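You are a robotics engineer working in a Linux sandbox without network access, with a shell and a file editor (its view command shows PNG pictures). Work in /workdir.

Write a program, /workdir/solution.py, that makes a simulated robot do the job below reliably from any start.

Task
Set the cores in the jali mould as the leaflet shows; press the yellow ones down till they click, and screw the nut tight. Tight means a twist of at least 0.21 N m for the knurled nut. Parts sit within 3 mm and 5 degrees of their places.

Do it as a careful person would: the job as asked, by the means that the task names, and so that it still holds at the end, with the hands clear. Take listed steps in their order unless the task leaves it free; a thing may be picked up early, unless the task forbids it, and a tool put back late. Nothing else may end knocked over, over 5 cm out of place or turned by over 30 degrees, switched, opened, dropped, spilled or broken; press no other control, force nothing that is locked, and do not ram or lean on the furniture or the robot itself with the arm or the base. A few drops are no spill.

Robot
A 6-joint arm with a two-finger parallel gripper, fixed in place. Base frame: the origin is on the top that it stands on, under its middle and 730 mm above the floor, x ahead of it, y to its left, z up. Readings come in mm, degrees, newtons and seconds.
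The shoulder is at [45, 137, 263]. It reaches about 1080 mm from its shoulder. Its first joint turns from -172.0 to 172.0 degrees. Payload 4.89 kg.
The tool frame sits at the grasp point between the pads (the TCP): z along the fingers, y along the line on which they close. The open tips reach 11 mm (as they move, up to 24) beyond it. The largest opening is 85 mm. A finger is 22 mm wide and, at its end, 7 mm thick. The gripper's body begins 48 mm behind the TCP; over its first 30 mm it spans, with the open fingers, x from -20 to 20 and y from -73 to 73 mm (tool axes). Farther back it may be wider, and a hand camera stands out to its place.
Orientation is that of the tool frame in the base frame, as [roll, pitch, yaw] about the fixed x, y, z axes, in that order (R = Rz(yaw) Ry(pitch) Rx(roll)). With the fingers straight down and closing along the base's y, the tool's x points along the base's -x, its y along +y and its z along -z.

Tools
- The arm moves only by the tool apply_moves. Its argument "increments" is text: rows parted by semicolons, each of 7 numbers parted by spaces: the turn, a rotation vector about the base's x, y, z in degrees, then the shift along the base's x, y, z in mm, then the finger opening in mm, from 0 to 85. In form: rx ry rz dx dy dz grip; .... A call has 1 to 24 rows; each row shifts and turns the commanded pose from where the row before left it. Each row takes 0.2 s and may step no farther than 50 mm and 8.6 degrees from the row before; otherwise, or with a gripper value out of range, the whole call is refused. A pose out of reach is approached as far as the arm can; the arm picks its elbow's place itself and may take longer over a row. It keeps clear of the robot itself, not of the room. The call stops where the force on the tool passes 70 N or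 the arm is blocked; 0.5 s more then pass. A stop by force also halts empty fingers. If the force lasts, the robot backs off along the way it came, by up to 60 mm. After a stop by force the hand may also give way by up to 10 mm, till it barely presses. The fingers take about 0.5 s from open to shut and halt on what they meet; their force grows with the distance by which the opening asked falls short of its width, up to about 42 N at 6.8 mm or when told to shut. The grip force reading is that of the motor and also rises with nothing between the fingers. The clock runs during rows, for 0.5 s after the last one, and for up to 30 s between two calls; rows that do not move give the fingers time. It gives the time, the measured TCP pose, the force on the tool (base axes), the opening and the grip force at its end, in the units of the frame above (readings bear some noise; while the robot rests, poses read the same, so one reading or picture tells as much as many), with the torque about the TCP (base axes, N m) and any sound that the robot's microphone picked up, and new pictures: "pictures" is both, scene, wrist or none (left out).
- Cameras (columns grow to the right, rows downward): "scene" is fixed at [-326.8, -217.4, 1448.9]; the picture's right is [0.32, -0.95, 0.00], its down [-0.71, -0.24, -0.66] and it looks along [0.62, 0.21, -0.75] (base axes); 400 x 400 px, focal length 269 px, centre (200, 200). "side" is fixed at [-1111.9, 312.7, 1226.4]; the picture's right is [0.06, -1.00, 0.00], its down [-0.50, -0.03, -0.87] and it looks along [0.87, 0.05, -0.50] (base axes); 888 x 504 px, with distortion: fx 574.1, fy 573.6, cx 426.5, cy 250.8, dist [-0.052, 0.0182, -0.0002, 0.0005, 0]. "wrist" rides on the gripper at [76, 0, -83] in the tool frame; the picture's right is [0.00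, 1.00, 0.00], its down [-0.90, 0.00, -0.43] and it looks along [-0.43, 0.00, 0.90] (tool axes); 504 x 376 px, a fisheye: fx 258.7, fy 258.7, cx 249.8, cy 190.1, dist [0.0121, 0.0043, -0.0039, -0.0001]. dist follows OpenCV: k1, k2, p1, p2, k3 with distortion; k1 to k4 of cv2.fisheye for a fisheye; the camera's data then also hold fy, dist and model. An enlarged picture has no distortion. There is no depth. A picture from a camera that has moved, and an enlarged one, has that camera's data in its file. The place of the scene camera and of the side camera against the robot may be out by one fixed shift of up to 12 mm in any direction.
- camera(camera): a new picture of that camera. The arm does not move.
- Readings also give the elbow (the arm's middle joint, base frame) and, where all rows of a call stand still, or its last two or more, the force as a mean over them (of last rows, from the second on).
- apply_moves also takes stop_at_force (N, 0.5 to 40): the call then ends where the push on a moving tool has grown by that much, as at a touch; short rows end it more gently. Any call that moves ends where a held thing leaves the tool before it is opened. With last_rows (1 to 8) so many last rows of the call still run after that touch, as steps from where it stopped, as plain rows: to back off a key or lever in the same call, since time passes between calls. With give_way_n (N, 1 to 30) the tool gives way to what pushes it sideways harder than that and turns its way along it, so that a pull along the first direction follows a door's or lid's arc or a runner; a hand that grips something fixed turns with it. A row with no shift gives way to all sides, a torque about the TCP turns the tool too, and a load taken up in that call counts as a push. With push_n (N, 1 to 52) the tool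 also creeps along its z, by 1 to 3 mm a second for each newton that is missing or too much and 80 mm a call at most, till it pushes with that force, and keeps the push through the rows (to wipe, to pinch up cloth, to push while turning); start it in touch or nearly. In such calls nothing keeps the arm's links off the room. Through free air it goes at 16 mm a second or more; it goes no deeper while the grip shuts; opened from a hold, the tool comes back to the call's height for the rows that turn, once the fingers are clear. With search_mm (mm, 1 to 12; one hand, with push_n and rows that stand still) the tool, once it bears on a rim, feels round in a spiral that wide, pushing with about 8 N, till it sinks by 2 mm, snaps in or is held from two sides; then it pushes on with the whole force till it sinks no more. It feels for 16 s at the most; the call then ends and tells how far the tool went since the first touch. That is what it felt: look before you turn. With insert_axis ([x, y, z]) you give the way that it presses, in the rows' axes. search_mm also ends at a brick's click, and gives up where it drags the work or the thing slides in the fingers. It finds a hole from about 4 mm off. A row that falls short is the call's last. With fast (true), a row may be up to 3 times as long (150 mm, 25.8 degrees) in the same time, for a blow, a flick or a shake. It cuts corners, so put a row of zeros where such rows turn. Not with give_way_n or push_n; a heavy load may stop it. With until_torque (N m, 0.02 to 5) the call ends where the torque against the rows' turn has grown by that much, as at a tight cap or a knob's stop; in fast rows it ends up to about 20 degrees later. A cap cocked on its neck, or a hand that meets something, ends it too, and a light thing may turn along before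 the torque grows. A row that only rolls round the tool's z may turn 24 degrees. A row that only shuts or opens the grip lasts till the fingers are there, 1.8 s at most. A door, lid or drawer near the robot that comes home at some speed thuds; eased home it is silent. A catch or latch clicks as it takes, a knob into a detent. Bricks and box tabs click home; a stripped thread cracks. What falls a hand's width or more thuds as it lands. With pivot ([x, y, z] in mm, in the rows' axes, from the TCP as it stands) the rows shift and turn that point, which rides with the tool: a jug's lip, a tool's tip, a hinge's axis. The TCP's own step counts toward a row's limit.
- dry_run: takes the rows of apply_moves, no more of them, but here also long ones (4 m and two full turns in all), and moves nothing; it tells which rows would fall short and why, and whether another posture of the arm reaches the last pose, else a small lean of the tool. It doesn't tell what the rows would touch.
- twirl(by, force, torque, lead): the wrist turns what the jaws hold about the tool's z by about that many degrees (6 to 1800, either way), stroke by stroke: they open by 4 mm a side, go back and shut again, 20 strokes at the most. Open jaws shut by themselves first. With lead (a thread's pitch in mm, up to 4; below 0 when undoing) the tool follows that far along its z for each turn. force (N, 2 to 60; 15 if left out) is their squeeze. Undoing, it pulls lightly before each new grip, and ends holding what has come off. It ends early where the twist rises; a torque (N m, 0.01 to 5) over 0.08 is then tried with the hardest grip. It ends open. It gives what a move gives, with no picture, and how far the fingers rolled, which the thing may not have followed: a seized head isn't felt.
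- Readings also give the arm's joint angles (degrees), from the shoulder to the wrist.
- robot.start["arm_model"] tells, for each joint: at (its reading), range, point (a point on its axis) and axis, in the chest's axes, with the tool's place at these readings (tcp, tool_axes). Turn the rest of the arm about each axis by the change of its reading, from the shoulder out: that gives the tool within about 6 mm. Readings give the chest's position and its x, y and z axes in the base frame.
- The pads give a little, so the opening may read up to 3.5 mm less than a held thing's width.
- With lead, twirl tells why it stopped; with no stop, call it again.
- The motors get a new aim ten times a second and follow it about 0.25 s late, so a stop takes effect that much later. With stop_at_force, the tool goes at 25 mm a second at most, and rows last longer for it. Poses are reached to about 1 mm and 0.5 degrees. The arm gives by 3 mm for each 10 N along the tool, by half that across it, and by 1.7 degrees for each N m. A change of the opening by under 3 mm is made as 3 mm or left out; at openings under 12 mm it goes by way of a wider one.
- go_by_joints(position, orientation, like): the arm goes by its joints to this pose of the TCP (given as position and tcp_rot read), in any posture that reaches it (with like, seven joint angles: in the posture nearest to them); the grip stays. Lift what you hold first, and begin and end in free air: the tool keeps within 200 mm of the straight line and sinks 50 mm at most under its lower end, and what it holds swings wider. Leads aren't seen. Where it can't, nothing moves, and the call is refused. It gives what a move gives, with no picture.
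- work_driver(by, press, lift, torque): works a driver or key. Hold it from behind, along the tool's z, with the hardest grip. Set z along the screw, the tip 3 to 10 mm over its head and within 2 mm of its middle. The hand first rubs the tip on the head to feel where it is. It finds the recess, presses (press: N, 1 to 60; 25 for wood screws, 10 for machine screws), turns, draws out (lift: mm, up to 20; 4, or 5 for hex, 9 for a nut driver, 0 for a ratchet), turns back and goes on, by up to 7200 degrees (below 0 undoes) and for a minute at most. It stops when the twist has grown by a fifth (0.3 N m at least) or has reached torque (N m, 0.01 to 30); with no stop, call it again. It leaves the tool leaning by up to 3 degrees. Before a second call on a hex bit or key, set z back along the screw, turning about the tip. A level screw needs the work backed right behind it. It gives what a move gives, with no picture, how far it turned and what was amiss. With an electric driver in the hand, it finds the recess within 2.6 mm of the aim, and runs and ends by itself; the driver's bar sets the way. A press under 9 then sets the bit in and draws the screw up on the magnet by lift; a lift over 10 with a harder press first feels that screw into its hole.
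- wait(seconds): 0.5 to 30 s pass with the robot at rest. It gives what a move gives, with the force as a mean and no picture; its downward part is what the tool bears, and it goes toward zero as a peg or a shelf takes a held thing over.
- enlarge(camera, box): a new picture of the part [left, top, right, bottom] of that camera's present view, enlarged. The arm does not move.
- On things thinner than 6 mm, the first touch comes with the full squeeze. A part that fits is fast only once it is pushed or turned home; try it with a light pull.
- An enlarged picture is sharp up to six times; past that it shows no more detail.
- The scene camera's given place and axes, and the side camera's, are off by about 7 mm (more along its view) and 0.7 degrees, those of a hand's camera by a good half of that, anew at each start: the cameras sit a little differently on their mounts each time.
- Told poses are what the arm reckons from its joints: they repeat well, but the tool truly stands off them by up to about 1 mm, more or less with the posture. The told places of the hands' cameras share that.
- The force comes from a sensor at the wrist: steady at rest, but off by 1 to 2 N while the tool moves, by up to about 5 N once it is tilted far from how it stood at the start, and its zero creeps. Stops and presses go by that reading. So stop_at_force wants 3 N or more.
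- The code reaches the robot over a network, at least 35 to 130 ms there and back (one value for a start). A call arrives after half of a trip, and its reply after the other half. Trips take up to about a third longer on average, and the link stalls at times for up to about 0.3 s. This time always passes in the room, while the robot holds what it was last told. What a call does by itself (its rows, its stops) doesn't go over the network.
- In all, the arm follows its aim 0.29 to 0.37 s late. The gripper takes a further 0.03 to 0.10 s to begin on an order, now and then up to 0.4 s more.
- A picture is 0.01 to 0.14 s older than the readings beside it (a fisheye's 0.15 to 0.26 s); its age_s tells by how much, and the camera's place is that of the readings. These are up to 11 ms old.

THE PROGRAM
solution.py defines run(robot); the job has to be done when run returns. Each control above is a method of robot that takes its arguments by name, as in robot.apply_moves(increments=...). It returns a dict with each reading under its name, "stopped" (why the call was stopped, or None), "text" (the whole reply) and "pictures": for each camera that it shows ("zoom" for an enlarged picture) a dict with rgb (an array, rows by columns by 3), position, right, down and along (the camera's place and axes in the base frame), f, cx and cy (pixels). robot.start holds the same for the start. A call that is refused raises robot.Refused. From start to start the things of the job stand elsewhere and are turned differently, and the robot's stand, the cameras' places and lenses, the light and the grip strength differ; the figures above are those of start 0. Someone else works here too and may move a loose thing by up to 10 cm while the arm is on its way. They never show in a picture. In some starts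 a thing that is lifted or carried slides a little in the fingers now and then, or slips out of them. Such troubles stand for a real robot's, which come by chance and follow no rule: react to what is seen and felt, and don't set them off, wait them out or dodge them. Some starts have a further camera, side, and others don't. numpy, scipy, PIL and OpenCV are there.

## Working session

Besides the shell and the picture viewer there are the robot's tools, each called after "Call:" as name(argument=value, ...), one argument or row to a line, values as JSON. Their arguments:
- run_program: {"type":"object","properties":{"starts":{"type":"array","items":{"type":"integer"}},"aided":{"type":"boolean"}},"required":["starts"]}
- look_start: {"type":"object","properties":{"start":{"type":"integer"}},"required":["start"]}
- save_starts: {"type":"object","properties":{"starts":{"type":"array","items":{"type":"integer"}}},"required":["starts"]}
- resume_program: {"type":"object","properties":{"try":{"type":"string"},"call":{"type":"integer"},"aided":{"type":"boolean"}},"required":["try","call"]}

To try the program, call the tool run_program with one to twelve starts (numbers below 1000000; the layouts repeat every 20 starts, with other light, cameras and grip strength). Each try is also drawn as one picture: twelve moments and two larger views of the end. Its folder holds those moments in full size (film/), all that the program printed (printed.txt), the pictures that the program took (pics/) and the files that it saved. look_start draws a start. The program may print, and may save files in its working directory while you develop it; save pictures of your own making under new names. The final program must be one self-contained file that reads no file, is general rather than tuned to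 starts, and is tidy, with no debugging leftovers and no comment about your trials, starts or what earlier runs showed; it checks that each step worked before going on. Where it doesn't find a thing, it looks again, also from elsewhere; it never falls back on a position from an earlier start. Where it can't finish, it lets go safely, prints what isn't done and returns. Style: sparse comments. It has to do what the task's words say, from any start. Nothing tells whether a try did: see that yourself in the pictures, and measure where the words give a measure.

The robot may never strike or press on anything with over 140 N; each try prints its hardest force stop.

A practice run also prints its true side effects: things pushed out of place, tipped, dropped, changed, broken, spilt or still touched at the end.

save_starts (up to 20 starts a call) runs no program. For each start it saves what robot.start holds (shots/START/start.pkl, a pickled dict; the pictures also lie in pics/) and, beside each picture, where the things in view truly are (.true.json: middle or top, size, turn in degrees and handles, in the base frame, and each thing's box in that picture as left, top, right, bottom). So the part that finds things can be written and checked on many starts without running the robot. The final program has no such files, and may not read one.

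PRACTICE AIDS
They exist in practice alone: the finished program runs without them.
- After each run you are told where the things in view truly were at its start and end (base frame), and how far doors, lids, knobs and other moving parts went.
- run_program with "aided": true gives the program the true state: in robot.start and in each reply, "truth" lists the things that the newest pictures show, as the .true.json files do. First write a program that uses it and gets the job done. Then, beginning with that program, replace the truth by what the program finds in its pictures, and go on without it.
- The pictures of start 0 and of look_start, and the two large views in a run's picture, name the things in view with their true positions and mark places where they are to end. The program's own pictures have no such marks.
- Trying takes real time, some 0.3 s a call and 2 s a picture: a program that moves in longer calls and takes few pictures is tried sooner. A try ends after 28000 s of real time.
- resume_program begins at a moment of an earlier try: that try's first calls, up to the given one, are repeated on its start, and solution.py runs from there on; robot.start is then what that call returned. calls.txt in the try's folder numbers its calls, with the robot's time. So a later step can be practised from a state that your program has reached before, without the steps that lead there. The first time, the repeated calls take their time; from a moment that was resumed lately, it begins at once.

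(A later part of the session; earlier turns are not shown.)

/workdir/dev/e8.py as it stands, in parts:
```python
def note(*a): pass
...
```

```bash
cd /workdir/dev && sed -n 520,1050p ../solution.py
```

```text
        uv = self.view.project(apply(T, self.points), camera)
        return ((uv - self.targets) * self.normals).sum(1) * self.pixel


def match_edges(view, shape, T, reach, covers=()):
    P, tangents, outward, lengths, sorts = shape.edges(apply(inv(T), view.eye))
    uv = view.project(apply(T, P))
    step = (view.project(apply(T, P + 0.1 * tangents)) - uv) * 10
    along = unit(step)
    normals = np.c_[along[:, 1], -along[:, 0]]
    normals *= np.where(((view.project(apply(T, P + 0.1 * outward)) - uv) * normals).sum(1) < 0, -1, 1)[:, None]
    pixel = view.pixel(apply(T, shape.middle))
    keep = view.inside(uv) & ((sorts != CREASE) | (reach < 1.2))
    keep[keep] = ~view.hidden(apply(T, P[keep]), covers, 0.7 + 0.5 * pixel)
    if not keep.any():
        return None
    lengths = (lengths * np.minimum(norm(step) * pixel, 1))[keep]
    P, uv, along, normals, sorts = P[keep], uv[keep], along[keep], normals[keep], sorts[keep, None]

    span = max(reach / pixel, 2.5)
    spacing = max(0.5, span / 24)
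    lag = max(1, int(round(1.5 / spacing)))
    count = int(np.ceil(span / spacing)) + 2 * lag + 1
    offsets = np.arange(-count, count + 1) * spacing
    line = uv[:, None] + normals[:, None] * offsets[:, None]

    def slope(image):
        values = sum(sample(image, line + along[:, None] * s) for s in (-1.5, 0, 1.5)) / 3
        return values[:, 2 * lag:] - values[:, :-2 * lag], values[:, 2 * lag:] + values[:, :-2 * lag]

    change, level = slope(view.rgb)
    level = level.mean(2) + 30
    brighter, contrast = 2 * change.mean(2) / level, 2 * norm(change) / np.sqrt(3) / level
    strength = np.where(sorts == DARK_INSIDE, brighter, np.where(sorts == LIGHT_INSIDE, -brighter, 0.0)) / 0.35
    if shape.tint:
        fading = -slope(view.tinted(shape.tint))[0]
        strength = np.where(sorts == OUTLINE, 1.5 * fading + contrast * np.where(fading > -0.02, 2.5, 0), strength)
        strength = np.where(sorts == CREASE, np.abs(brighter) / 0.2, strength)
    offsets = offsets[lag:-lag]
    peaks = (strength >= np.roll(strength, 1, 1)) & (strength > np.roll(strength, -1, 1))
    favour = np.clip(strength, 0, 1.5) * np.exp(-0.7 * (offsets / span) ** 2) * peaks * (np.abs(offsets) < span)
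    rows, best = np.arange(len(P)), favour.argmax(1)
    weights = np.clip((strength[rows, best] - 0.15) / 0.5, 0, 1) * (favour.max(1) > 0) * lengths

    # Blur spreads light evenly, so an edge is placed on linear values. In wide views shading blurs into it.
    steep = norm(slope(view.light)[0])
    steepest = 1 + (steep * (np.abs(offsets - offsets[best, None]) < (lag + 0.5) * spacing))[:, 1:-1].argmax(1)
    before, top, after = (steep[rows, steepest + k] for k in (-1, 0, 1))
    curvature = np.maximum(4 * top - 2 * (before + after), 1e-9)
    found = offsets[steepest] + spacing * np.clip((after - before) / curvature, -1, 1)
    doubt = (offsets[best] - found) / 2 * bool(shape.tint and view.fisheye is not None)
    return Match(view, P, normals, uv + normals * (found + doubt)[:, None], weights,
                 lengths * np.where(sorts[:, 0] == CREASE, 0.4, 1), pixel, 0.25 + pixel * (0.65 + np.abs(doubt)))


FREE = np.eye(6)
RESTING = FREE[[0, 1, 5]]


def fit_pose(views, shape, T, reach, freedom=FREE, covers=()):
    """Refines a pose along the rows of `freedom` (shift, turn).

    Returns it, the share of the model's edges that were found, and the length of those in view.
    """
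    finest = max(0.5, min(v.pixel(apply(T, shape.middle)) for v in views))
    for r in [reach * s for s in (1, 1, 0.7, 0.5, 0.3, 0.2) if reach * s > finest] + [finest] * 3:
        matches = [m for m in (match_edges(v, shape, T, r, covers) for v in views) if m]
        if not matches:
            return T, 0.0, 0.0
        weights = np.concatenate([m.weights / max(m.pixel, 0.2) ** 2 for m in matches])
        scale = np.concatenate([np.full(len(m.points), max(0.3 * r, 0.6 * m.pixel)) for m in matches])

        def misses(x):
            moved = nudged(T, x @ freedom, shape.middle)
            return np.concatenate([m.misses(moved) for m in matches])

        x, each = np.zeros(len(freedom)), np.eye(len(freedom))
        start = misses(x)
        J = np.column_stack([(misses(e * 0.01) - start) / 0.01 for e in each])
        for _ in range(6):
            w = weights / (1 + ((start + J @ x) / scale) ** 2) ** 1.5
            x = -np.linalg.solve(J.T * w @ J + 0.15 * each, J.T * w @ start)
        T = nudged(T, x @ freedom, shape.middle)
    seen = sum(m.lengths.sum() for m in matches)
    hit = sum(np.minimum(2 * m.weights, m.lengths)[np.abs(m.misses(T)) < m.tolerances].sum() for m in matches)
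    return T, hit / max(seen, 1e-6), seen / len(views)


# ---------------------------------------------------------------- the arm

SHOULDER = np.array([60.0, 0, 263])
UPPER_ARM, FOREARM, SIDESTEP, WRIST, HAND = 425.0, 392.0, 134.0, 100.0, 242.0
JOINT_LOW = np.array([-165, -60, 12, -55, 14, -168])
JOINT_HIGH = np.array([165, 100, 154, 262, 166, 168])


def arm_axes(q1):
    c, s = np.cos(q1), np.sin(q1)
    return np.stack([c, s, 0 * c], -1), np.stack([-s, c, 0 * c], -1)


def joints_at(T):
    """Joint angles for tool poses, elbow up; NaN where there are none."""
    x, z = T[..., :3, 0], T[..., :3, 2]
    P = T[..., :3, 3] - HAND * z - SHOULDER
    with np.errstate(invalid='ignore', divide='ignore'):
        q1 = np.arctan2(P[..., 1], P[..., 0]) - np.arcsin(SIDESTEP / norm(P[..., :2]))
        out, side = arm_axes(q1)
        link = unit(np.cross(z, side))
        a, b = dot(P - WRIST * link, out), (P - WRIST * link)[..., 2]
        q3 = np.arccos((a * a + b * b - UPPER_ARM ** 2 - FOREARM ** 2) / (2 * UPPER_ARM * FOREARM))
        q2 = np.arctan2(a, b) - np.arctan2(FOREARM * np.sin(q3), UPPER_ARM + FOREARM * np.cos(q3))
        q4 = q2 + q3 - np.arctan2(-link[..., 2], dot(link, out))
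        q6 = np.arctan2(dot(np.cross(x, link), z), -dot(link, x))
        return np.degrees(np.stack([q1, q2, q3, q4, np.arccos(dot(z, side)), q6], -1))


def arm_at(q):
    """Tool poses for joint angles, and the ends of the arm's links."""
    q1, q2, q3, q4, q5, q6 = np.moveaxis(np.radians(q), -1, 0)[..., None]
    out, side = arm_axes(q1[..., 0])
    elbow = SHOULDER + UPPER_ARM * (np.sin(q2) * out + np.cos(q2) * EZ)
    wrist = elbow + FOREARM * (np.sin(q2 + q3) * out + np.cos(q2 + q3) * EZ)
    link = np.cos(q2 + q3 - q4) * out - np.sin(q2 + q3 - q4) * EZ
    z = np.cos(q5) * side - np.sin(q5) * np.cross(link, side)
    x = -np.cos(q6) * link - np.sin(q6) * np.cross(z, link)
    knee = wrist + SIDESTEP * side
    root = knee + WRIST * link
    T = np.zeros(x.shape[:-1] + (4, 4))
    T[..., :3, :], T[..., 3, 3] = np.stack([x, np.cross(z, x), z, root + HAND * z], -1), 1
    links = [(SHOULDER + 138 * side, elbow + 138 * side, 62, 8), (elbow + 138 * side, elbow, 64, 3),
             (elbow, wrist, 46, 10), (wrist + 35 * unit(wrist - elbow), wrist - 20 * side, 58, 2),
             (wrist, knee, 52, 4), (knee - 25 * link, root, 52, 4), (root - 20 * z, root + 60 * z, 48, 3)]
    return T, links


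def joint_room(q):
    """Degrees to the nearest joint limit; negative where out of reach."""
    return np.nan_to_num(np.minimum(q - JOINT_LOW, JOINT_HIGH - q).min(-1), nan=-99)


TOUCH = 'as much as was asked'


class Trouble(Exception):
    """A step did not work out."""


class Arm:
    """Sends rows and keeps track of the commanded pose."""

    def __init__(self, robot):
        self.robot, self.clicked = robot, False
        self.read(robot.start)
        self.aim, self.opening = self.tool, 85.0

    def read(self, reply):
        self.reply = reply
        self.tool = pose(Rotation.from_euler('xyz', reply['tcp_rot'], degrees=True).as_matrix(), reply['position'])
        self.force = np.array(reply.get('mean force') or reply['wrist_force'], float)
        self.width = reply['grip_width']
        for sound in re.findall('click|snap|pop', str(reply.get('heard'))):
            self.clicked = sound != 'pop'

    def steps(self, poses, step, pitch):
        """Rows through the poses, each with the commanded pose that it leaves."""
        out, now = [], self.aim
        for A, B in zip([self.aim, *poses], poses):
            distance, angle = apart(A, B)
            count = int(np.ceil(max(distance / step, angle / pitch, 1e-3)))
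            for k in range(1, count + 1):
                T = blend(A, B, k / count)
                row = np.r_[turn_of(T[:3, :3] @ now[:3, :3].T).round(2), (T[:3, 3] - now[:3, 3]).round(1)]
                now = pose(turn(row[:3]) @ now[:3, :3], now[:3, 3] + row[3:])
                out.append((row, now))
        return out

    def text(self, rows):
        return '; '.join(' '.join('%.2f' % v for v in (*row, self.opening)) for row, _ in rows)

    def move(self, poses, step=45.0, pitch=8.0, settle=0, **options):
        """Goes through the poses. Returns why it stopped short, or None."""
        rows = self.steps(list(poses), step, pitch)
        rows += [(np.zeros(6), rows[-1][1] if rows else self.aim)] * settle
        for k in range(0, len(rows), 24):
            start, end = self.aim, rows[k:k + 24][-1][1]
            self.read(self.robot.apply_moves(increments=self.text(rows[k:k + 24]), **options))
            stopped = self.reply['stopped']
            if stopped and TOUCH in stopped:
                way = unit(end[:3, 3] - start[:3, 3])
                self.aim = shift(way * (way @ (self.tool[:3, 3] - start[:3, 3]))) @ start
            else:
                self.aim = self.tool if stopped else end
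            if stopped:
                return stopped
        return None

    def feel(self, force, radius):
        """Pushes straight down and feels round for a hole."""
        self.read(self.robot.apply_moves(increments=self.text([(np.zeros(6), None)] * 3), push_n=force,
                                         search_mm=radius, insert_axis=[0, 0, -1]))
        self.aim = self.tool

    def twirl(self, by, **options):
        """Turns what is between the fingers, stroke by stroke. Returns whether it got stiff."""
        self.read(self.robot.twirl(by=by, force=15, **options))
        self.aim = self.tool
        return bool(self.reply['stopped'])

    def set_opening(self, opening, settle=1):
        self.opening = float(np.clip(opening, 0, 85))
        self.move([], settle=settle)


class Eye:
    """The wrist camera. Its mount is refined once the mould has been seen from several sides."""

    def __init__(self, arm):
        self.arm, self.lens = arm, arm.robot.start['pictures']['wrist']
        self.told_mount = inv(arm.tool) @ self.told(self.lens)
        self.mount, self.table_tint = self.told_mount, np.zeros(2)

    @staticmethod
    def told(picture):
        axes = Rotation.from_matrix(np.c_[picture['right'], picture['down'], picture['along']])
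        return pose(axes.as_matrix(), picture['position'])

    def view(self, picture):
        tool = pose(self.told(picture)[:3, :3] @ self.told_mount[:3, :3].T, self.arm.tool[:3, 3])
        return View(picture, tool, self.mount, self.arm.width, self.table_tint)

    def wide(self):
        return self.view(self.arm.robot.camera(camera='wrist')['pictures']['wrist'])

    def zoom(self, points, border=6.0):
        lens = View(self.lens, self.arm.tool, self.mount, self.arm.width, self.table_tint)
        uv = lens.project(points)
        middle = np.clip((uv.min(0) + uv.max(0)) / 2, 30, lens.size - 30)
        half = max(30, np.ptp(uv, axis=0).max() / 2 + border / lens.pixel(points.mean(0)))
        part = np.r_[np.maximum(middle - half, 0), np.minimum(middle + half, lens.size)]
        return self.view(self.arm.robot.enlarge(camera='wrist', box=[int(v) for v in part])['pictures']['zoom'])

    def facing(self, target, distance, R, squint=-0.3):
        """The tool pose with these axes from which the camera sees the target clear of the fingers."""
        return pose(R, target - R @ (unit([squint, 0, 1]) * distance + self.mount[:3, 3]))

    def calibrate(self, views, mould, others=()):
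        """Fits mount and mould pose together to views from different sides."""
        for reach in (4, 2, 1):
            matches = [match_edges(v, MOULD, fit_pose([v], MOULD, mould, reach)[0], 0.5) for v in views]
            mount = self.mount

            def misses(x):
                T, X = nudged(mould, x[6:], MOULD.middle), mount @ pose(turn(x[3:6]), x[:3])
                edges = [m.misses(T, m.view.tool @ X) * np.sqrt(m.weights / 100) for m in matches]
                return np.concatenate([*edges, 0.04 * x[:3], 0.3 * x[3:6], [3 * T[2, 3]], 100 * T[:2, 2]])

            x = least_squares(misses, np.zeros(12), loss='soft_l1', f_scale=0.1).x
            mould, self.mount = nudged(mould, x[6:], MOULD.middle), mount @ pose(turn(x[3:6]), x[:3])
            for v in (*views, *others):
                v.camera = v.tool @ self.mount
        return mould


# ---------------------------------------------------------------- finding things

class Chart:
    """A picture laid onto a level square above the table."""

    def __init__(self, view, middle, half, step, height):
        self.view, self.step, self.height = view, step, height
        self.corner = np.asarray(middle[:2]) - half
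        x, y = np.meshgrid(*(c + np.arange(0, 2 * half, step) for c in self.corner))
        self.points = np.stack([x, y, np.full(x.shape, float(height))], -1)
        self.uv = view.project(self.points)
        self.valid = view.inside(self.uv)

    def of(self, image):
        return sample(image, self.uv)

    def cells(self, P):
        """Where points appear on the chart."""
        eye = self.view.eye
        return (eye[:2] + (P - eye)[:, :2] * (eye[2] - self.height) / np.maximum(eye[2] - P[:, 2:], 5)
                - self.corner) / self.step

    def covered(self, solids):
        out = np.zeros(self.valid.shape, np.uint8)
        for T, s in solids:
            outline = cv2.convexHull(np.round(self.cells(apply(T, s.corners)) * 8).astype(np.int32))
            cv2.fillConvexPoly(out, outline, 1, shift=3)
        return out


def grown(mask, cells):
    size = 2 * int(round(cells)) + 1
    return cv2.dilate(mask.astype(np.uint8), cv2.getStructuringElement(cv2.MORPH_ELLIPSE, (size, size)))


def mould_guesses(view, yaws, taken):
    """Likely poses of the mould, best first; `taken` are the seats whose marks are covered."""
    chart = Chart(view, view.eye, 810, 3.0, FLOOR)
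    grey = np.log(chart.of(view.grey) + 10)
    grey[~chart.valid] = np.median(grey[chart.valid])
    guesses = []
    for yaw in yaws:
        pattern, weight = np.zeros((2, 141, 141), np.float32)

        def paint(image, outline, value):
            cells = apply(flat(0, 0, yaw), outline)[:, :2] / chart.step + 70
            cv2.fillConvexPoly(image, np.round(cells * 8).astype(np.int32), value, shift=3)

        paint(weight, SQUARE * (FLANGE + 9), 1)
        pattern += weight
        paint(pattern, SQUARE * FLANGE, 0)
        for seat, mark in MOULD.marks.items():
            paint(*((weight, mark, 0) if seat in taken else (pattern, mark, 1)))
        score = np.nan_to_num(cv2.matchTemplate(grey, pattern, cv2.TM_CCOEFF_NORMED, mask=weight), posinf=0, neginf=0)
        row, column = np.unravel_index(np.where(score < 1, score, 0).argmax(), score.shape)
        guesses.append((score[row, column], flat(*chart.points[row + 70, column + 70, :2], yaw)))
    return [T for _, T in sorted(guesses, key=lambda g: -g[0])]


def leaflet_guesses(views, mould):
    """Likely poses of the leaflet, from long edges on the table that are bright on their far side."""
    x, y = np.meshgrid(np.arange(-480, 481, 10.0), np.arange(150, 520, 3.0))
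    guesses = []
    for yaw in np.arange(0, 360, 2):
        P = apply(flat(*mould[:2, 3], yaw), np.stack([x, y, np.full(x.shape, 5.0)], -1))
        rise = np.zeros((len(x) - 2, x.shape[1]))
        for view in views:
            uv = view.project(P)
            grey = np.log(sample(view.grey, uv) + 10)
            rise += np.clip((grey[2:] - grey[:-2]) / 0.15, 0, 1) * view.inside(uv)[1:-1]
        score = cv2.blur(rise, (43, 1), borderType=cv2.BORDER_CONSTANT)
        row, column = np.unravel_index(score.argmax(), score.shape)
        guesses.append((score[row, column], flat(*P[row + 1, column, :2], yaw)))
    return [T for _, T in sorted(guesses, key=lambda g: -g[0])]


def table_tint(views, mould):
    around = np.vstack([np.c_[ring(r, 90) + mould[:2, 3], np.zeros(90)] for r in range(205, 300, 10)])
    return np.median(np.vstack([chroma(sample(v.rgb, v.project(around[v.shows(around)])[None]))[0] for v in views]), 0)


def stains(view, tint, solids):
    """Places on the table where the picture has a tint that the known solids do not explain."""
    chart = Chart(view, view.eye, 1.6 * view.eye[2], 3.0, 0)
    mask = (chart.of(view.tinted(tint)) > 0.55) & chart.valid
    mask[mask] = ~view.hidden(chart.points[mask], solids, 3 + 1.3 * view.eye[2] / view.f[0])
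    mask = cv2.morphologyEx(mask.astype(np.uint8), cv2.MORPH_OPEN, np.ones((3, 3), np.uint8))
    _, _, sizes, centres = cv2.connectedComponentsWithStats(mask)
    areas = sizes[:, cv2.CC_STAT_AREA] * chart.step ** 2
    return [np.r_[chart.corner + centres[k] * chart.step, 0]
            for k in np.argsort(-areas) if k and 200 < areas[k] < 30000]


def resting_guesses(view, kinds, spot, solids):
    """Parts resting near a stain, ranked by how well their silhouettes match the tint."""
    chart = Chart(view, spot, 170, 2.0, 0)
    colour = chart.of(view.tinted(kinds[0].tint))
    weight = chart.valid * np.where(view.hidden(chart.points.reshape(-1, 3), solids), 0.15, 1).reshape(colour.shape)
    filled, spilt = (np.float32(weight * v) for v in (2 * np.minimum(colour / 0.7, 1) - 1, colour))
    guesses = []
    for kind in kinds:
        for T in kind.resting_poses():
            middle = apply(T, kind.middle)
            scale = 1 - middle[2] / view.eye[2]
            T = shift([*(view.eye + (spot - view.eye) * scale - middle)[:2], 0]) @ T
            shape = chart.covered(Part(kind, T).solids)
            left, top, width, height = cv2.boundingRect(grown(shape, 3))
            inside, rim = (np.float32(m[top:top + height, left:left + width]) for m in (shape, grown(shape, 3) - shape))
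            score = cv2.matchTemplate(filled, inside, cv2.TM_CCORR) - cv2.matchTemplate(spilt, rim, cv2.TM_CCORR)
            rows, columns = np.indices(score.shape)
            score[np.hypot(rows - top, columns - left) > 25] = -np.inf
            row, column = np.unravel_index(score.argmax(), score.shape)
            moved = np.array([column - left, row - top, 0]) * chart.step * scale
            guesses.append((score[row, column] * (1.03 if T[2, 2] > 0.9 else 1), Part(kind, shift(moved) @ T)))
    guesses.sort(key=lambda g: -g[0])
    return distinct([part for score, part in guesses if score > 0.75 * guesses[0][0]], 5)


def distinct(parts, most):
    out = []
    for part in parts:
        if len(out) < most and not any(within(part.pose, other.pose, 15, 25) for other in out):
            out.append(part)
    return out


class Hull:
    """The room that things of a tint take up about a place, carved out by views from several sides."""
    step = 3.0

    def __init__(self, views, tint, place, half, solids, alike):
        side = int(2 * half / self.step)
        self.corner = np.array([place[0] - half, place[1] - half, -self.step])
        grid = self.corner + self.step * np.moveaxis(np.indices((side, side, 48)), 0, -1)
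        tinted = np.array([sample(v.tinted(tint), v.project(grid.reshape(side, -1, 3))) > 0.35 for v in views])
        keep = (tinted.sum(0) > 1).reshape(grid.shape[:3]) & (grid[..., 2] > -1)
        P, votes = grid[keep], []
        for view, has_tint in zip(views, tinted):
            explained = view.hidden(P + 300 * unit(P - view.eye), alike)
            vote = np.where(has_tint.reshape(keep.shape)[keep], np.where(explained, 0.5, 1), -1.5)
            votes.append(np.where(view.shows(P, solids), vote, 0.4))
        field = np.full(keep.shape, -1.0)
        field[keep] = np.where(distance_to(solids, P) < -1, -1, np.mean(votes, 0))
        self.field = ndimage.gaussian_filter(field, 0.6)
        self.cells = grid[field > 0.55]
        thickness = ndimage.uniform_filter(np.maximum(field - 0.45, 0), 5)
        self.core = grid[np.unravel_index(thickness.argmax(), thickness.shape)]

    def at(self, P):
        index = np.clip(((P - self.corner) / self.step + 0.5).astype(int), 0, np.array(self.field.shape) - 1)
        return self.field[index[..., 0], index[..., 1], index[..., 2]]

    def guesses(self, kind):
        """Poses in which a part lies best inside it."""
        if len(self.cells) < 60:
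            return []
        place, middle = self.core, kind.inner.mean(0)
        for _ in range(3):
            place = np.vstack([place, self.cells[norm(self.cells - place) < kind.radius]]).mean(0)
        samples = np.vstack([P[np.linspace(0, len(P) - 1, 60).astype(int)] for P in (kind.inner, kind.skin)])
        R = kind.orientations()
        points, places = (samples - middle) @ R.transpose(0, 2, 1), np.tile(place, (len(R), 1))
        for stride in (9, 6, 4, 3, 2):
            scores = np.array([self.at(points + (places + stride * d)[:, None]).mean(1) for d in NEIGHBOURS])
            best = np.argsort(-scores.max(0))[:500]
            R, points, places = R[best], points[best], (places + stride * NEIGHBOURS[scores.argmax(0)])[best]
        good = scores.max(0)[best] > max(0, scores.max() - 0.3)
        return distinct([Part(kind, pose(r, p - r @ middle), True) for r, p in zip(R[good], places[good])], 30)


def colouring(views, part, covers):
    """The share of a part that the best view shows, and the share of what shows that has its tint."""
    P = apply(part.pose, part.kind.inner)
    shown = [v.shows(P, covers) for v in views]
    tinted = [sample(np.maximum(v.tinted(part.kind.tint), v.glare), v.project(P)[None])[0] > 0.35 for v in views]
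    return np.mean(shown, 1).max(), np.sum(np.logical_and(shown, tinted)) / max(np.sum(shown), 1)


def fit_part(views, part, reach, covers, freedom=None):
    if freedom is None:
        freedom = FREE if part.astray else RESTING
    if not part.kind.period:
        spin = np.r_[0, 0, 0, part.pose[:3, 2]]
        freedom = freedom - np.outer(freedom @ spin, spin)
    T, quality, _ = fit_pose(views, part.kind, part.pose, reach, freedom, covers)
    part = Part(part.kind, T, part.astray, blur=min(v.pixel(T[:3, 3]) for v in views))
    shown, tinted = colouring(views, part, covers)
    part.quality = quality * np.clip(4 * tinted - 1.9, 0, 1) * min(1, shown / 0.45)
    return part


class Scene:
    """What is known of the work place."""

    def __init__(self):
        self.mould = self.leaflet = self.lost_at = None
        self.loose, self.seated, self.table_points = [], {}, []

    def seat(self, kind, k):
        return Part(kind, self.mould @ kind.seats[k], True)

    def set_mould(self, T):
        self.mould = T
        self.seated = {seat: self.seat(*seat) for seat in self.seated}

    def free_seats(self, kind):
        return [k for k in range(len(kind.seats)) if (kind, k) not in self.seated]

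    def due(self):
        return next((kind for kind in LEAFLET_ORDER if self.free_seats(kind)), None)

    def parts(self):
        return [*self.loose, *self.seated.values()]

    def missing(self):
        return [kind for kind in LEAFLET_ORDER if sum(p.kind is kind for p in self.parts()) < len(kind.seats)]

    def in_mould(self, part):
        return np.abs(apply(inv(self.mould) @ part.pose, part.kind.skin)[:, :2]).max(1).min() < WALL_OUT - 1

    def fixtures(self):
        leaflet = [] if self.leaflet is None else [(self.leaflet, LEAFLET.stand)]
        return [(np.eye(4), s) for s in ROBOT_STAND] + leaflet

    def solids(self, *without):
        """What blocks the view."""
        mould = [] if self.mould is None else [(self.mould, s) for s in (*MOULD.walls, MOULD.stud)]
        return self.fixtures() + mould + [s for part in self.parts() if part not in without for s in part.solids]

    def alike(self, kinds):
        """What may have the tint of these kinds."""
        return self.fixtures() + [s for part in self.parts() if part.kind in kinds for s in part.solids]

    def obstacles(self, *without):
        out = self.solids(*without)
        if self.mould is not None:
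            out += [(self.mould, s) for s in (MOULD.plate, *MOULD.pins)]
        if self.leaflet is not None:
            out.append((self.leaflet, LEAFLET.room_wall))
        return out

    @contextmanager
    def without(self, part):
        loose, self.loose = self.loose, [p for p in self.loose if p is not part]
        try:
            yield
        finally:
            self.loose = loose

    def forget(self, part):
        self.loose.remove(part)
        self.lost_at = part.middle

    def in_reach(self, place):
        return norm(place - self.mould[:3, 3]) < 750 and norm(place - SHOULDER) < 1150

    def possible(self, part):
        firm = [*self.fixtures(), *((self.mould, s) for s in MOULD.walls)]
        firm += [s for p in self.seated.values() for s in p.solids]
        return (self.in_reach(part.middle) and part.corners[:, 2].min() > -3 and not part.overlaps(firm)
                and (part.astray or not self.in_mould(part)))

    def notice(self, views, in_hand=()):
        """Brings the loose parts up to date with wide views. Returns where there are unexplained stains."""
        for part in list(self.loose):
            covers, blur = [*self.solids(part), *in_hand], min(v.pixel(part.middle) for v in views)
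            shown, tinted = colouring(views, part, covers)
```

```bash
cd /workdir/dev && sed -n 1050,1530p ../solution.py
```

```text
            shown, tinted = colouring(views, part, covers)
            if shown > 0.3 and tinted < 0.5 and any(norm(part.middle - v.eye) < 1.9 * v.eye[2] for v in views):
                self.forget(part)
            elif shown > 0.7 and blur < max(part.blur, 1.3) and not part.astray:
                again = fit_part(views, part, 4, covers)
                if again.quality < 0.6:
                    part.quality = again.quality
                elif blur < part.blur or apart(again.pose, part.pose)[0] > 3:
                    part.pose, part.quality, part.blur = again.pose, again.quality, blur
        unexplained = []
        for view, kinds in itertools.product(views, LOOK_ALIKES):
            tried = []
            while len(tried) < 10:
                spots = [p for p in stains(view, kinds[0].tint, [*self.alike(kinds), *in_hand])
                         if self.in_reach(p) and all(norm(p - q) > 12 for q in tried)]
                if not spots:
                    break
                tried.append(spots[0])
                guesses = resting_guesses(view, kinds, spots[0], [*self.solids(), *in_hand])
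                if not self.admit(views, guesses, 0.55, in_hand):
                    unexplained.append((kinds, spots[0] + (view.eye - spots[0]) * 30 / view.eye[2]))
        return unexplained

    def make_out(self, views, place, half, hints):
        """Finds the parts about a place, however they lie, in close views from several sides."""
        for part in [p for p in self.loose if norm((p.middle - place)[:2]) < half]:
            covers = self.solids(part)
            again = fit_part(views, part, 3, covers)
            changed = again.quality < 0.65 or apart(again.pose, part.pose)[0] > 2
            if changed and colouring(views, part, covers)[0] > 0.6:
                self.forget(part)
                hints = [*hints, again]
        for kinds in LOOK_ALIKES:
            while sought := [k for k in kinds if k in self.missing() or any(p.kind is k for p in hints)]:
                hull = Hull(views, kinds[0].tint, place, half, self.solids(), self.alike(kinds))
                guesses = [replace(p, astray=True) for p in hints if p.kind in kinds]
                hints = [p for p in hints if p.kind not in kinds]
                if not self.admit(views, guesses + [g for kind in sought for g in hull.guesses(kind)], 0.5):
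                    break

    def admit(self, views, guesses, least, in_hand=()):
        """Fits the guesses and keeps the best, in place of any poorer parts where it lies."""
        found = []
        for guess in guesses:
            covers = [*self.solids(*(p for p in self.loose if guess.overlaps(p.solids))), *in_hand]
            reach = 18 if guess.astray else min(6, 10 * views[0].pixel(guess.middle))
            found.append(fit_part(views, guess, reach, covers))
        found = [part for part in found if part.quality > least and self.possible(part)]
        if not found:
            return None
        best = max(found, key=lambda p: p.quality + 0.07 * p.blur * (p.pose[2, 2] > 0.9))
        rivals = [p for p in self.loose if best.overlaps(p.solids)]
        if any(p.quality >= best.quality for p in rivals):
            return None
        self.loose = [p for p in self.loose if p not in rivals] + [best]
        return best


# ---------------------------------------------------------------- planning

HOVER, TRAVEL_HEIGHT, AMPLE = 70.0, 66.0, 10.0


@dataclass(frozen=True)
class Style:
    """How the hand comes in: its spare opening, least gap, steepest lean and level run at the end."""
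    spare: int
    gap: float
    lean: float
    run_in: float = 0.0

    def way_out(self, tools):
        return -self.run_in * unit(tools[..., :3, 2] * [1, 1, 0])


ROOMY, CRAMPED, UNDERHAND = Style(16, 2, 66), Style(7, 0.3, 66), Style(9, 0.5, 80, 80)


@dataclass(eq=False)
class Grasp:
    """The tool's pose in a part's frame."""
    pose: np.ndarray
    width: int
    cost: float
    style: Style = ROOMY
    makeshift: bool = False

    @property
    def opening(self):
        return self.width + self.style.spare


def axial_grasps(width, lowest, cost, steepest=90, step=15):
    """Grasps across a part's axis, with the pads' lowest corner at a given height on it."""
    out = []
    for tilt, shallow in itertools.product(range(-steepest, steepest + 1, 15), (0, 4.5)):
        R, a = turn(EY * -tilt) @ downward(0), np.radians(abs(tilt))
        tip = [np.sign(tilt) * (19 * abs(tilt) / 90 - 11 - shallow + 11 * np.cos(a)), 0, lowest + 11 * np.sin(a)]
        if abs(tilt) > 20 or not shallow:
            out += [Grasp(flat(0, 0, azimuth) @ pose(R, tip - R[:, 2] * tip_reach(width)), width, cost + shallow)
                    for azimuth in range(0, 360, step)]
    return out


def from_below(grasps, height):
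    return [replace(g, pose=pose(turn(EY * 180), EZ * height) @ g.pose, cost=g.cost + 5) for g in grasps]


def body_grasps(width, cost):
    """Grasps of a round core by its body, from the knob's side and from the base's side."""
    return axial_grasps(width, 12, cost) + from_below(axial_grasps(width, 12, cost), BODY)


def cross_grasps(place, axis, width, cost, depths=(5, 12)):
    """Grasps from all round a line on which the fingers close."""
    axes = [aligning(EY, axis) @ turn(EY * a) @ turn(EZ * flip) for a in range(0, 360, 15) for flip in (0, 180)]
    return [Grasp(pose(R, place) @ shift(EZ * (depth - tip_reach(width))), width, cost + 3 * (depth < 8))
            for R in axes for depth in depths]


def slab_grasps(y, width, wing):
    """Grasps of a petal or fan by its body: across its flanks, and from top to base beside the knob."""
    return ([g for z in (10, 20, 30) for g in cross_grasps((0, y, z), EY, width, 12)]
            + [g for x in (-wing, wing) for g in cross_grasps((x, 0, BODY / 2), EZ, 40, 18)])


GRASPS = {CENTRE: body_grasps(48, 0) + axial_grasps(26, BODY + 2, 4) + cross_grasps((0, 0, 26), EZ, 52, 8, (-3, 5)),
          NUT: cross_grasps((0, 0, 8), EZ, 16, 12, (0, 7))
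          + axial_grasps(29, 3.5, 0, 60, 30) + from_below(axial_grasps(29, 2.2, 0, 60, 30), 16)
          + [g for a in range(0, 180, 30) for g in cross_grasps((0, 0, 10.5), bearing(a), 29, 8, (4, 9))],
          ROUND: axial_grasps(14, BODY + 2, 0, 0) + axial_grasps(14, BODY + 2, 20) + body_grasps(24, 8)
          + cross_grasps((0, 0, 29), EZ, 58, 15, (1, 5)),
          PETAL: axial_grasps(14, BODY + 2, 0) + slab_grasps(0, 42, 26),
          FAN: axial_grasps(14, BODY + 2, 0) + slab_grasps(2, 28, 23)}


def pinches(part):
    """Makeshift grasps from above on whatever a part offers."""
    out, surface = [], np.vstack([s.points for s in part.kind.solids])
    leans = [(0, 0), *itertools.product((15, 30, 45), range(0, 360, 45))]
    for yaw, lean in itertools.product(range(0, 180, 10), leans):
        T = inv(part.pose) @ pose(downward(yaw, *lean), part.middle)
        P = apply(inv(T), surface)
        x, tip = (a.reshape(-1, 1) for a in np.meshgrid(np.arange(-45, 46, 5), P[:, 2].min() + np.arange(5, 30, 3)))
        between, nearby = ((np.abs(P[:, 0] - x) < 10 + extra) & (P[:, 2] < tip - 1.5 + extra) for extra in (0, 4))
        sound, sides = between.any(1), []
        for y in (P[:, 1], -P[:, 1]):
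            outermost = np.where(between, y, -99).max(1)
            sound &= np.where(nearby, y, -99).max(1) < outermost + 1.2
            touched = between & (y > outermost[:, None] - 0.6)
            sides.append(touched @ P / np.maximum(touched.sum(1, keepdims=True), 1))
        span, centre = sides[0] - sides[1], (sides[0] + sides[1]) / 2
        slant = angle_between(span, EY)
        for k in np.flatnonzero(sound & (slant < 18) & (span[:, 1] > 12) & (span[:, 1] < 66)):
            width = 2 * round(span[k, 1] / 2 + 0.5)
            held = T @ shift((x[k, 0], centre[k, 1], tip[k, 0] - tip_reach(width)))
            cost = slant[k] + 0.5 * norm(centre[k, ::2]) + 3 * max(0, 6 - tip[k, 0] + centre[k, 2])
            out += [Grasp(held @ flat(0, 0, flip), width, cost, CRAMPED, True) for flip in (0, 180)]
    return out


def by_width(grasps):
    return [[g for g in grasps if g.width == width] for width in sorted({g.width for g in grasps})]


@lru_cache(None)
def stage_rests(kind, moves):
    """How a part is laid down if it is to be seated in so many moves: upright, on its side or upside down."""
    rolls = range(0, 360, kind.period or 15) if moves == 3 else [0]
    rests = [T @ flat(0, 0, roll) for T in kind.rests if round(T[2, 2]) == min(1, 3 - moves) for roll in rolls]
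    return np.reshape(rests, (-1, 4, 4))


def awkwardness(tools):
    lean = angle_between(tools[..., :3, 2], -EZ)
    return lean, 0.1 * lean + lean ** 2 / 250 + 60 * np.abs(tools[..., 2, 1])


def laying_costs(kind, grasps, moves, style):
    """For each of some like grasps and each rest: how awkward it is to lay the part down so."""
    tools = stage_rests(kind, moves) @ np.array([g.pose for g in grasps])[:, None]
    balls = np.r_[hand_spheres(grasps[0].width), hand_spheres(grasps[0].opening)]
    low = (tools[..., 2, :3] @ balls[:, :3].T - balls[:, 3]).min(-1) + tools[..., 2, 3]
    lean, costs = awkwardness(tools)
    return np.where((low >= min(style.gap, 1.8)) & (lean < style.lean), costs, np.inf)


def clearances(tools, opening, solids, load=None):
    """For each tool pose: the gap between robot or load and the solids, and their height over the table."""
    balls = hand_spheres(opening)
    if load is not None:
        balls = np.r_[balls, np.c_[load, np.zeros(len(load))]]
    P, radii = [balls[:, :3] @ tools[:, :3, :3].transpose(0, 2, 1) + tools[:, None, :3, 3]], [balls[:, 3]]
    for a, b, radius, count in arm_at(np.nan_to_num(joints_at(tools)))[1]:
        P.append(a[:, None] + (b - a)[:, None] * np.linspace(0, 1, count)[:, None])
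        radii.append(np.full(count, radius))
    P = np.concatenate(P, 1)
    radii = np.broadcast_to(np.concatenate(radii), P.shape[:2])
    gaps = np.full(radii.shape, AMPLE)
    for T, s in solids:
        away = P - apply(T, s.middle)
        near = np.einsum('...i,...i', away, away) < (s.radius + radii + AMPLE) ** 2
        if near.any():
            gaps[near] = np.minimum(gaps[near], s.distance(apply(inv(T), P[near])) - radii[near])
    return gaps.min(1), (P[..., 2] - radii).min(1)


def count_near(tools, poses, distance):
    """For each tool pose: how many of the poses lie within a distance and 25 degrees of it."""
    tools, poses = tools[:, None], np.reshape(poses, (-1, 4, 4))
    turned = dot(tools[..., :3, :3], poses[:, :3, :3]).sum(-1) < 1 + 2 * np.cos(np.radians(25))
    return ((norm(tools[..., :3, 3] - poses[:, :3, 3]) < distance) & ~turned).sum(1)


@dataclass(eq=False)
class Move:
    """Where a part goes next: onto seat number `seat`, or onto the table if that is None."""
    cost: float
    goal: np.ndarray
    seat: int
    grasp: Grasp

    def __lt__(self, other):
        return self.cost < other.cost


class Planner:
    def __init__(self, scene, arm):
        self.scene, self.arm, self.failed, self.blocked = scene, arm, [], []

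    def costs(self, tools, width, style, solids):
        """How awkward it is to come down to each tool pose; infinite where it cannot be done."""
        joints, (lean, awkward) = joints_at(tools), awkwardness(tools)
        room, way_out = joint_room(joints), style.way_out(tools)
        crowding, out = np.zeros(len(tools)), np.full(len(tools), np.inf)
        ok = np.flatnonzero((room > 0) & (lean < style.lean))
        stages = [(0, 0), (1, HOVER), (1, 20), (1, 45)] + [(s, 0) for s in (0.15, 0.35, 0.6, 1) if style.run_in]
        for share, height in stages:
            if len(ok):
                there = raised(tools[ok], height)
                there[:, :3, 3] += share * way_out[ok]
                gap, low = clearances(there, width + style.spare, solids)
                crowding[ok] = np.maximum(3 * (AMPLE - gap), crowding[ok])
                ok = ok[(gap >= style.gap) & (low >= min(style.gap, 1.8)) & (joint_room(joints_at(there)) > 0)
                        & (count_near(there, self.blocked, 30) == 0)]
        turning = np.abs(joints - joints_at(self.arm.aim)) @ [0.03, 0.03, 0.03, 0.03, 0.03, 0.04]
        wrist_height = arm_at(joints)[1][2][1][:, 2]
        strain = 1.2 * np.maximum(15 - room, 0) + np.maximum(155 - wrist_height, 0)
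        out[ok] = (crowding + awkward + turning + strain)[ok]
        failures = count_near(tools, self.failed, 15)
        return np.where(failures < 2, out + 40 * failures, np.inf)

    def grasp_costs(self, part, grasps, style):
        """The costs of some grasps of one width; infinite where the hand cannot get there."""
        tools, width = part.pose @ np.array([g.pose for g in grasps]), grasps[0].width
        solids = self.scene.obstacles(part)
        costs = self.costs(tools, width, style, solids) + [g.cost for g in grasps]
        ok = np.flatnonzero(np.isfinite(costs))
        free = np.ones(len(ok), bool)
        for closing in (width, width + style.spare // 2):
            free &= np.min(clearances(tools[ok], closing, solids), 0) >= min(style.gap, 1.8)
        for height in (0,) if style.run_in else (0, 10, 25):
            free &= clearances(raised(tools[ok], height), width + style.spare, part.solids)[0] > 0.3
        costs[ok[~free]] = np.inf
        return costs + 15 * (1 - unit((tools @ CAMERA_HOUSING)[:, :3] + EZ * HOVER - part.middle)[:, 2])

    def grasps(self, part, moves, style):
        """The feasible grasps with which a part can be laid down for so many moves, most promising first."""
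        out = []
        for group in by_width(GRASPS[part.kind]):
            putting = replace(ROOMY, lean=5 if moves == 1 else style.lean)
            laying = laying_costs(part.kind, group, moves, putting).min(1, initial=np.inf)
            ok = np.flatnonzero(np.isfinite(laying))
            if len(ok):
                costs = self.grasp_costs(part, [group[k] for k in ok], style)
                out += [(cost + laying[k], replace(group[k], cost=cost, style=style))
                        for k, cost in zip(ok, costs) if cost < np.inf]
        return [grasp for _, grasp in sorted(out, key=lambda g: g[0])]

    def spots(self, part):
        """Free places on the table within easy reach, nearest first."""
        table = Convex([(*p[:2], z) for p in self.scene.table_points for z in (-99, 99)])
        P = np.mgrid[-900:901:20, -900:901:20, 3:4].reshape(3, -1).T.astype(float)
        P = P[(np.abs(norm((P - SHOULDER)[:, :2]) - 570) < 210) & (table.distance(P) < -part.kind.radius / 2)]
        gaps = np.min([distance_to(self.scene.obstacles(part), P + EZ * z) for z in (0, 20)], 0) - part.kind.radius
        costs = 0.02 * norm(P - part.middle) + 0.01 * norm(P - self.scene.mould[:3, 3]) + 0.3 * np.maximum(45 - gaps, 0)
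        out = []
        for k in np.argsort(costs):
            if gaps[k] > 12 and len(out) < 10 and all(norm(P[k] - other) > 50 for _, other in out):
                out.append((costs[k], P[k]))
        return out

    def puts(self, part, grasp, moves, spots, gap=ROOMY.gap):
        """Where a part in this grasp can go if it is to be seated in so many moves, best first."""
        kind, style = part.kind, replace(ROOMY, gap=gap, lean=12 if moves == 1 else grasp.style.lean + 2)
        if moves == 1:
            seats = {k: self.scene.seat(kind, k) for k in self.scene.free_seats(kind)}
            goals = [[Move(0.03 * norm(seat.middle - part.middle), seat.pose @ flat(0, 0, yaw), k, grasp)
                      for yaw in range(0, 360, kind.period or 15)] for k, seat in seats.items()]
        else:
            laying = laying_costs(kind, [grasp], moves, style)[0]
            rests = [flat(0, 0, yaw) @ stage_rests(kind, moves)[k]
                     for k in np.argsort(laying)[:2] if np.isfinite(laying[k]) for yaw in range(0, 360, 20)]
            goals = [[Move(cost, shift((spot - apply(T, kind.middle)) * [1, 1, 0]) @ T, None, grasp)
                      for cost, spot in spots] for T in rests if spots]
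        each = list(itertools.chain(*goals))
        tools = np.reshape([move.goal for move in each], (-1, 4, 4)) @ grasp.pose
        for move, cost in zip(each, self.costs(tools, grasp.width, style, self.scene.obstacles(part))):
            move.cost += cost + grasp.cost
        return sorted(move for move in map(min, goals) if np.isfinite(move.cost))

    def first_sound(self, options, part, moves):
        """The first option from which the further moves can be made, or None."""
        with self.scene.without(part):
            sound = (m for m in options if moves == 1 or self.pick(Part(part.kind, m.goal), moves - 1, ROOMY, 2))
            return next(sound, None)

    def pick(self, part, moves, style, breadth=6):
        """The best first of so many moves that seat a part, or None."""
        grasps, options = self.grasps(part, moves, style), []
        spots = self.spots(part) if grasps and moves > 1 else []
        for grasp in grasps[:40]:
            if len(options) < breadth:
                options += filter(None, [self.puts(part, grasp, moves, spots)])
        ranked = sorted(places[0] for places in options)
        return self.first_sound(ranked + [m for places in options[:2] for m in places[2:2 * breadth:2]], part, moves)

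    def fewest_moves(self, kind):
        return 1 if kind is self.scene.due() else 2

    def first_grasp(self, parts):
        for style, moves, part in itertools.product((ROOMY, CRAMPED, UNDERHAND), (1, 2, 3, 4), parts):
            move = self.pick(part, moves, style) if moves >= self.fewest_moves(part.kind) else None
            if move:
                return part, move.grasp
        options = [(cost, part, grasp) for part in parts for group in by_width(pinches(part))
                   for cost, grasp in zip(self.grasp_costs(part, group, CRAMPED), group) if cost < np.inf]
        return min(options, key=lambda option: option[0])[1:] if options else None

    def next_grasp(self):
        """The part to take now and how: one that fell into the mould, one that is due, or one in their way."""
        scene = self.scene
        parts = [p for p in scene.loose if scene.in_mould(p)] or [p for p in scene.loose if p.kind is scene.due()]
        parts.sort(key=lambda p: norm(p.middle - self.arm.aim[:3, 3]))
        choice = self.first_grasp(parts)
        for part, other in itertools.product(parts, scene.loose):
            if not choice and other not in parts and norm(other.middle - part.middle) < 200:
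                with scene.without(other):
                    helps = self.first_grasp([part])
                choice = helps and self.first_grasp([other])
        if not choice:
            self.failed, self.blocked = [], []
            raise Trouble('no %s can be taken' % (parts[0].kind if parts else scene.due()).name)
        return choice

    def destination(self, part, grasp):
        """Where the held part goes next, or None."""
        for moves in range(self.fewest_moves(part.kind), 5):
            move = self.first_sound(self.puts(part, grasp, moves, self.spots(part), 0.8), part, moves)
            if move:
                return move
        return None

    def route(self, goal, opening, load=None):
        """Tool poses from here to the goal: up, across by the joints, and down."""
        start, solids = self.arm.aim, self.scene.obstacles()
        for level, pull in itertools.product((0, 150, 180, 220, 280, 360, 450), (0, 0.8, -0.8)):
            A, B = (shift((EZ - pull * bearing(heading(T[:3, 3] - SHOULDER))) * max(0, level - T[2, 3])) @ T
                    for T in (start, goal))
            joints = joints_at(np.array([A, B]))
            if np.isnan(joints).any():
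                continue
            across = arm_at(np.linspace(*joints, 61))[0]
            distance = norm(np.diff(across[:, :3, 3], axis=0)).max() * 60
            angle = max(apart(a, b)[1] for a, b in zip(across[::6], across[6::6])) * 10
            count = int(max(distance / 42, angle / 7.5)) + 1
            path = np.array([*(blend(start, A, s) for s in np.linspace(0, 1, 20)), *across,
                             *(blend(B, goal, s) for s in np.linspace(0, 1, 20))])
            (gap, low), room = clearances(path, opening, solids, load), joint_room(joints_at(path))
            for end in (0, -1):
                leeway = 0.2 * norm(path[:, :3, 3] - path[end, :3, 3]) - 1
                gap = gap + np.maximum(AMPLE - gap[end] - leeway, 0)
                low = low + np.maximum(TRAVEL_HEIGHT - low[end] - leeway, 0)
            clear = gap.min() > AMPLE - 1 and low[20:81].min() > TRAVEL_HEIGHT - 1
            if clear and room.min() > min(room[0], 0) - 1 and not count_near(path[20:], self.blocked, 30).any():
                steps = arm_at(np.linspace(*joints, count + 1))[0][1:-1]
                return [A] * bool(level > start[2, 3]) + [*steps, B] + [goal] * bool(level > goal[2, 3])
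        raise Trouble('no clear way for the arm')

    def viewpoint(self, eye, target, distance, ray=None):
        """A handy tool pose from which the camera sees the target, along a ray if one is given."""
        axes = [downward(yaw, lean, heading(target - SHOULDER)) for yaw in range(0, 360, 30)
                for lean in ((0, 20, -20, 40, -40) if ray is None else (0,))]
        if ray is not None:
            axes = [aligning(R @ [-0.25, 0, 1], ray) @ R for R in axes]
        tools = np.array([eye.facing(target, distance, R, -0.25) for R in axes])
        costs = self.costs(tools, 85 - ROOMY.spare, replace(ROOMY, gap=9), self.scene.obstacles())
        costs[clearances(tools, 85, [])[1] < TRAVEL_HEIGHT] = np.inf
        if np.isinf(costs.min()):
            raise Trouble('no place to look from')
        return tools[costs.argmin()]


# ---------------------------------------------------------------- the job

STIFFNESS = 2.65
PITCH, TIGHT = 1.25, 0.3
PATIENCE = 30


class Job:
    def __init__(self, robot):
        self.robot, self.arm, self.scene = robot, Arm(robot), Scene()
        self.eye, self.planner = Eye(self.arm), Planner(self.scene, self.arm)
        self.mishaps = (Trouble, robot.Refused, ValueError, cv2.error)
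        self.kind = self.grasp = None
        self.tight = self.inspected = self.remeasured = False
        self.slews = itertools.cycle((0, 30, 60, 15, 45, 75))

    # -------- moving

    @property
    def held(self):
        return Part(self.kind, self.arm.tool @ inv(self.grasp.pose), True)

    def holding(self):
        return bool(self.kind) and self.arm.width > self.grasp.width / 2

    def go(self, path, step, **options):
        """Goes through the poses. Returns whether it stopped at a touch."""
        stopped = self.arm.move(path, step, **options)
        if self.kind and not self.holding():
            raise Trouble('the %s slipped out' % self.kind.name)
        if stopped and 'blocked' in stopped:
            self.planner.blocked.append(self.arm.tool)
        if stopped and TOUCH not in stopped:
            raise Trouble(stopped)
        return bool(stopped)

    def glide(self, path, step=20, settle=3):
        self.go(path, step, settle=settle)
        if not within(self.arm.tool, self.arm.aim, 1.5, 1):
            self.arm.aim = self.arm.tool

    def creep(self, goal, step, force):
        return self.go([goal], step, stop_at_force=force)

    def rise(self, height=HOVER):
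        self.glide([raised(self.arm.aim, max(0, height))])

    def travel(self, goal, opening=85):
        if self.kind:
            path = self.planner.route(goal, self.grasp.width, apply(inv(self.grasp.pose), self.kind.skin))
        else:
            path = self.planner.route(goal, max(opening, round(self.arm.width)))
            self.arm.opening = opening
        self.glide(path, 45)

    def open_hand(self, style=ROOMY):
        self.kind = None
        self.arm.set_opening(self.grasp.width + min(style.spare, 14), 2)

    # -------- finding the mould

    def covers(self, mould, views):
        """What may hide the marks on the floor of a mould at this pose."""
        parts = self.scene.loose + [Part(kind, mould @ kind.seats[k]) for kind, k in self.scene.seated]
        parts += [Part(self.kind, view.tool @ inv(self.grasp.pose)) for view in views if self.kind]
        return [s for part in parts for s in part.solids]

    def scan_poses(self):
        here = raised(self.arm.aim, max(0, 400 - self.arm.aim[2, 3]))
        out = heading(here[:3, 3] - SHOULDER)
        return ([pose(downward(out + yaw), here[:3, 3]) for yaw in (0, 110, -110)]
                + [pose(downward(out + a), SHOULDER + 400 * bearing(out + a) + EZ * 170) for a in (-50, 50, -100, 100)])

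    def sight_mould(self, view):
        scene = self.scene
        yaw = 42 if scene.mould is None else heading(scene.mould[:3, 0])
        fits = []
        for T in mould_guesses(view, yaw + np.arange(-42, 48, 6), scene.seated)[:3]:
```

```bash
cd /workdir && cp solution.py dev/final_v1.py && md5sum solution.py && grep -c "note(" solution.py; grep -n "open(\|print(\|truth\|pickle" solution.py
```

```text
4c50ecb62f42fc3e132267934dd5e93b  solution.py
0
2035:        print('Not done: %s. Last trouble: %s' % (', '.join(job.left_to_do()), trouble))
```

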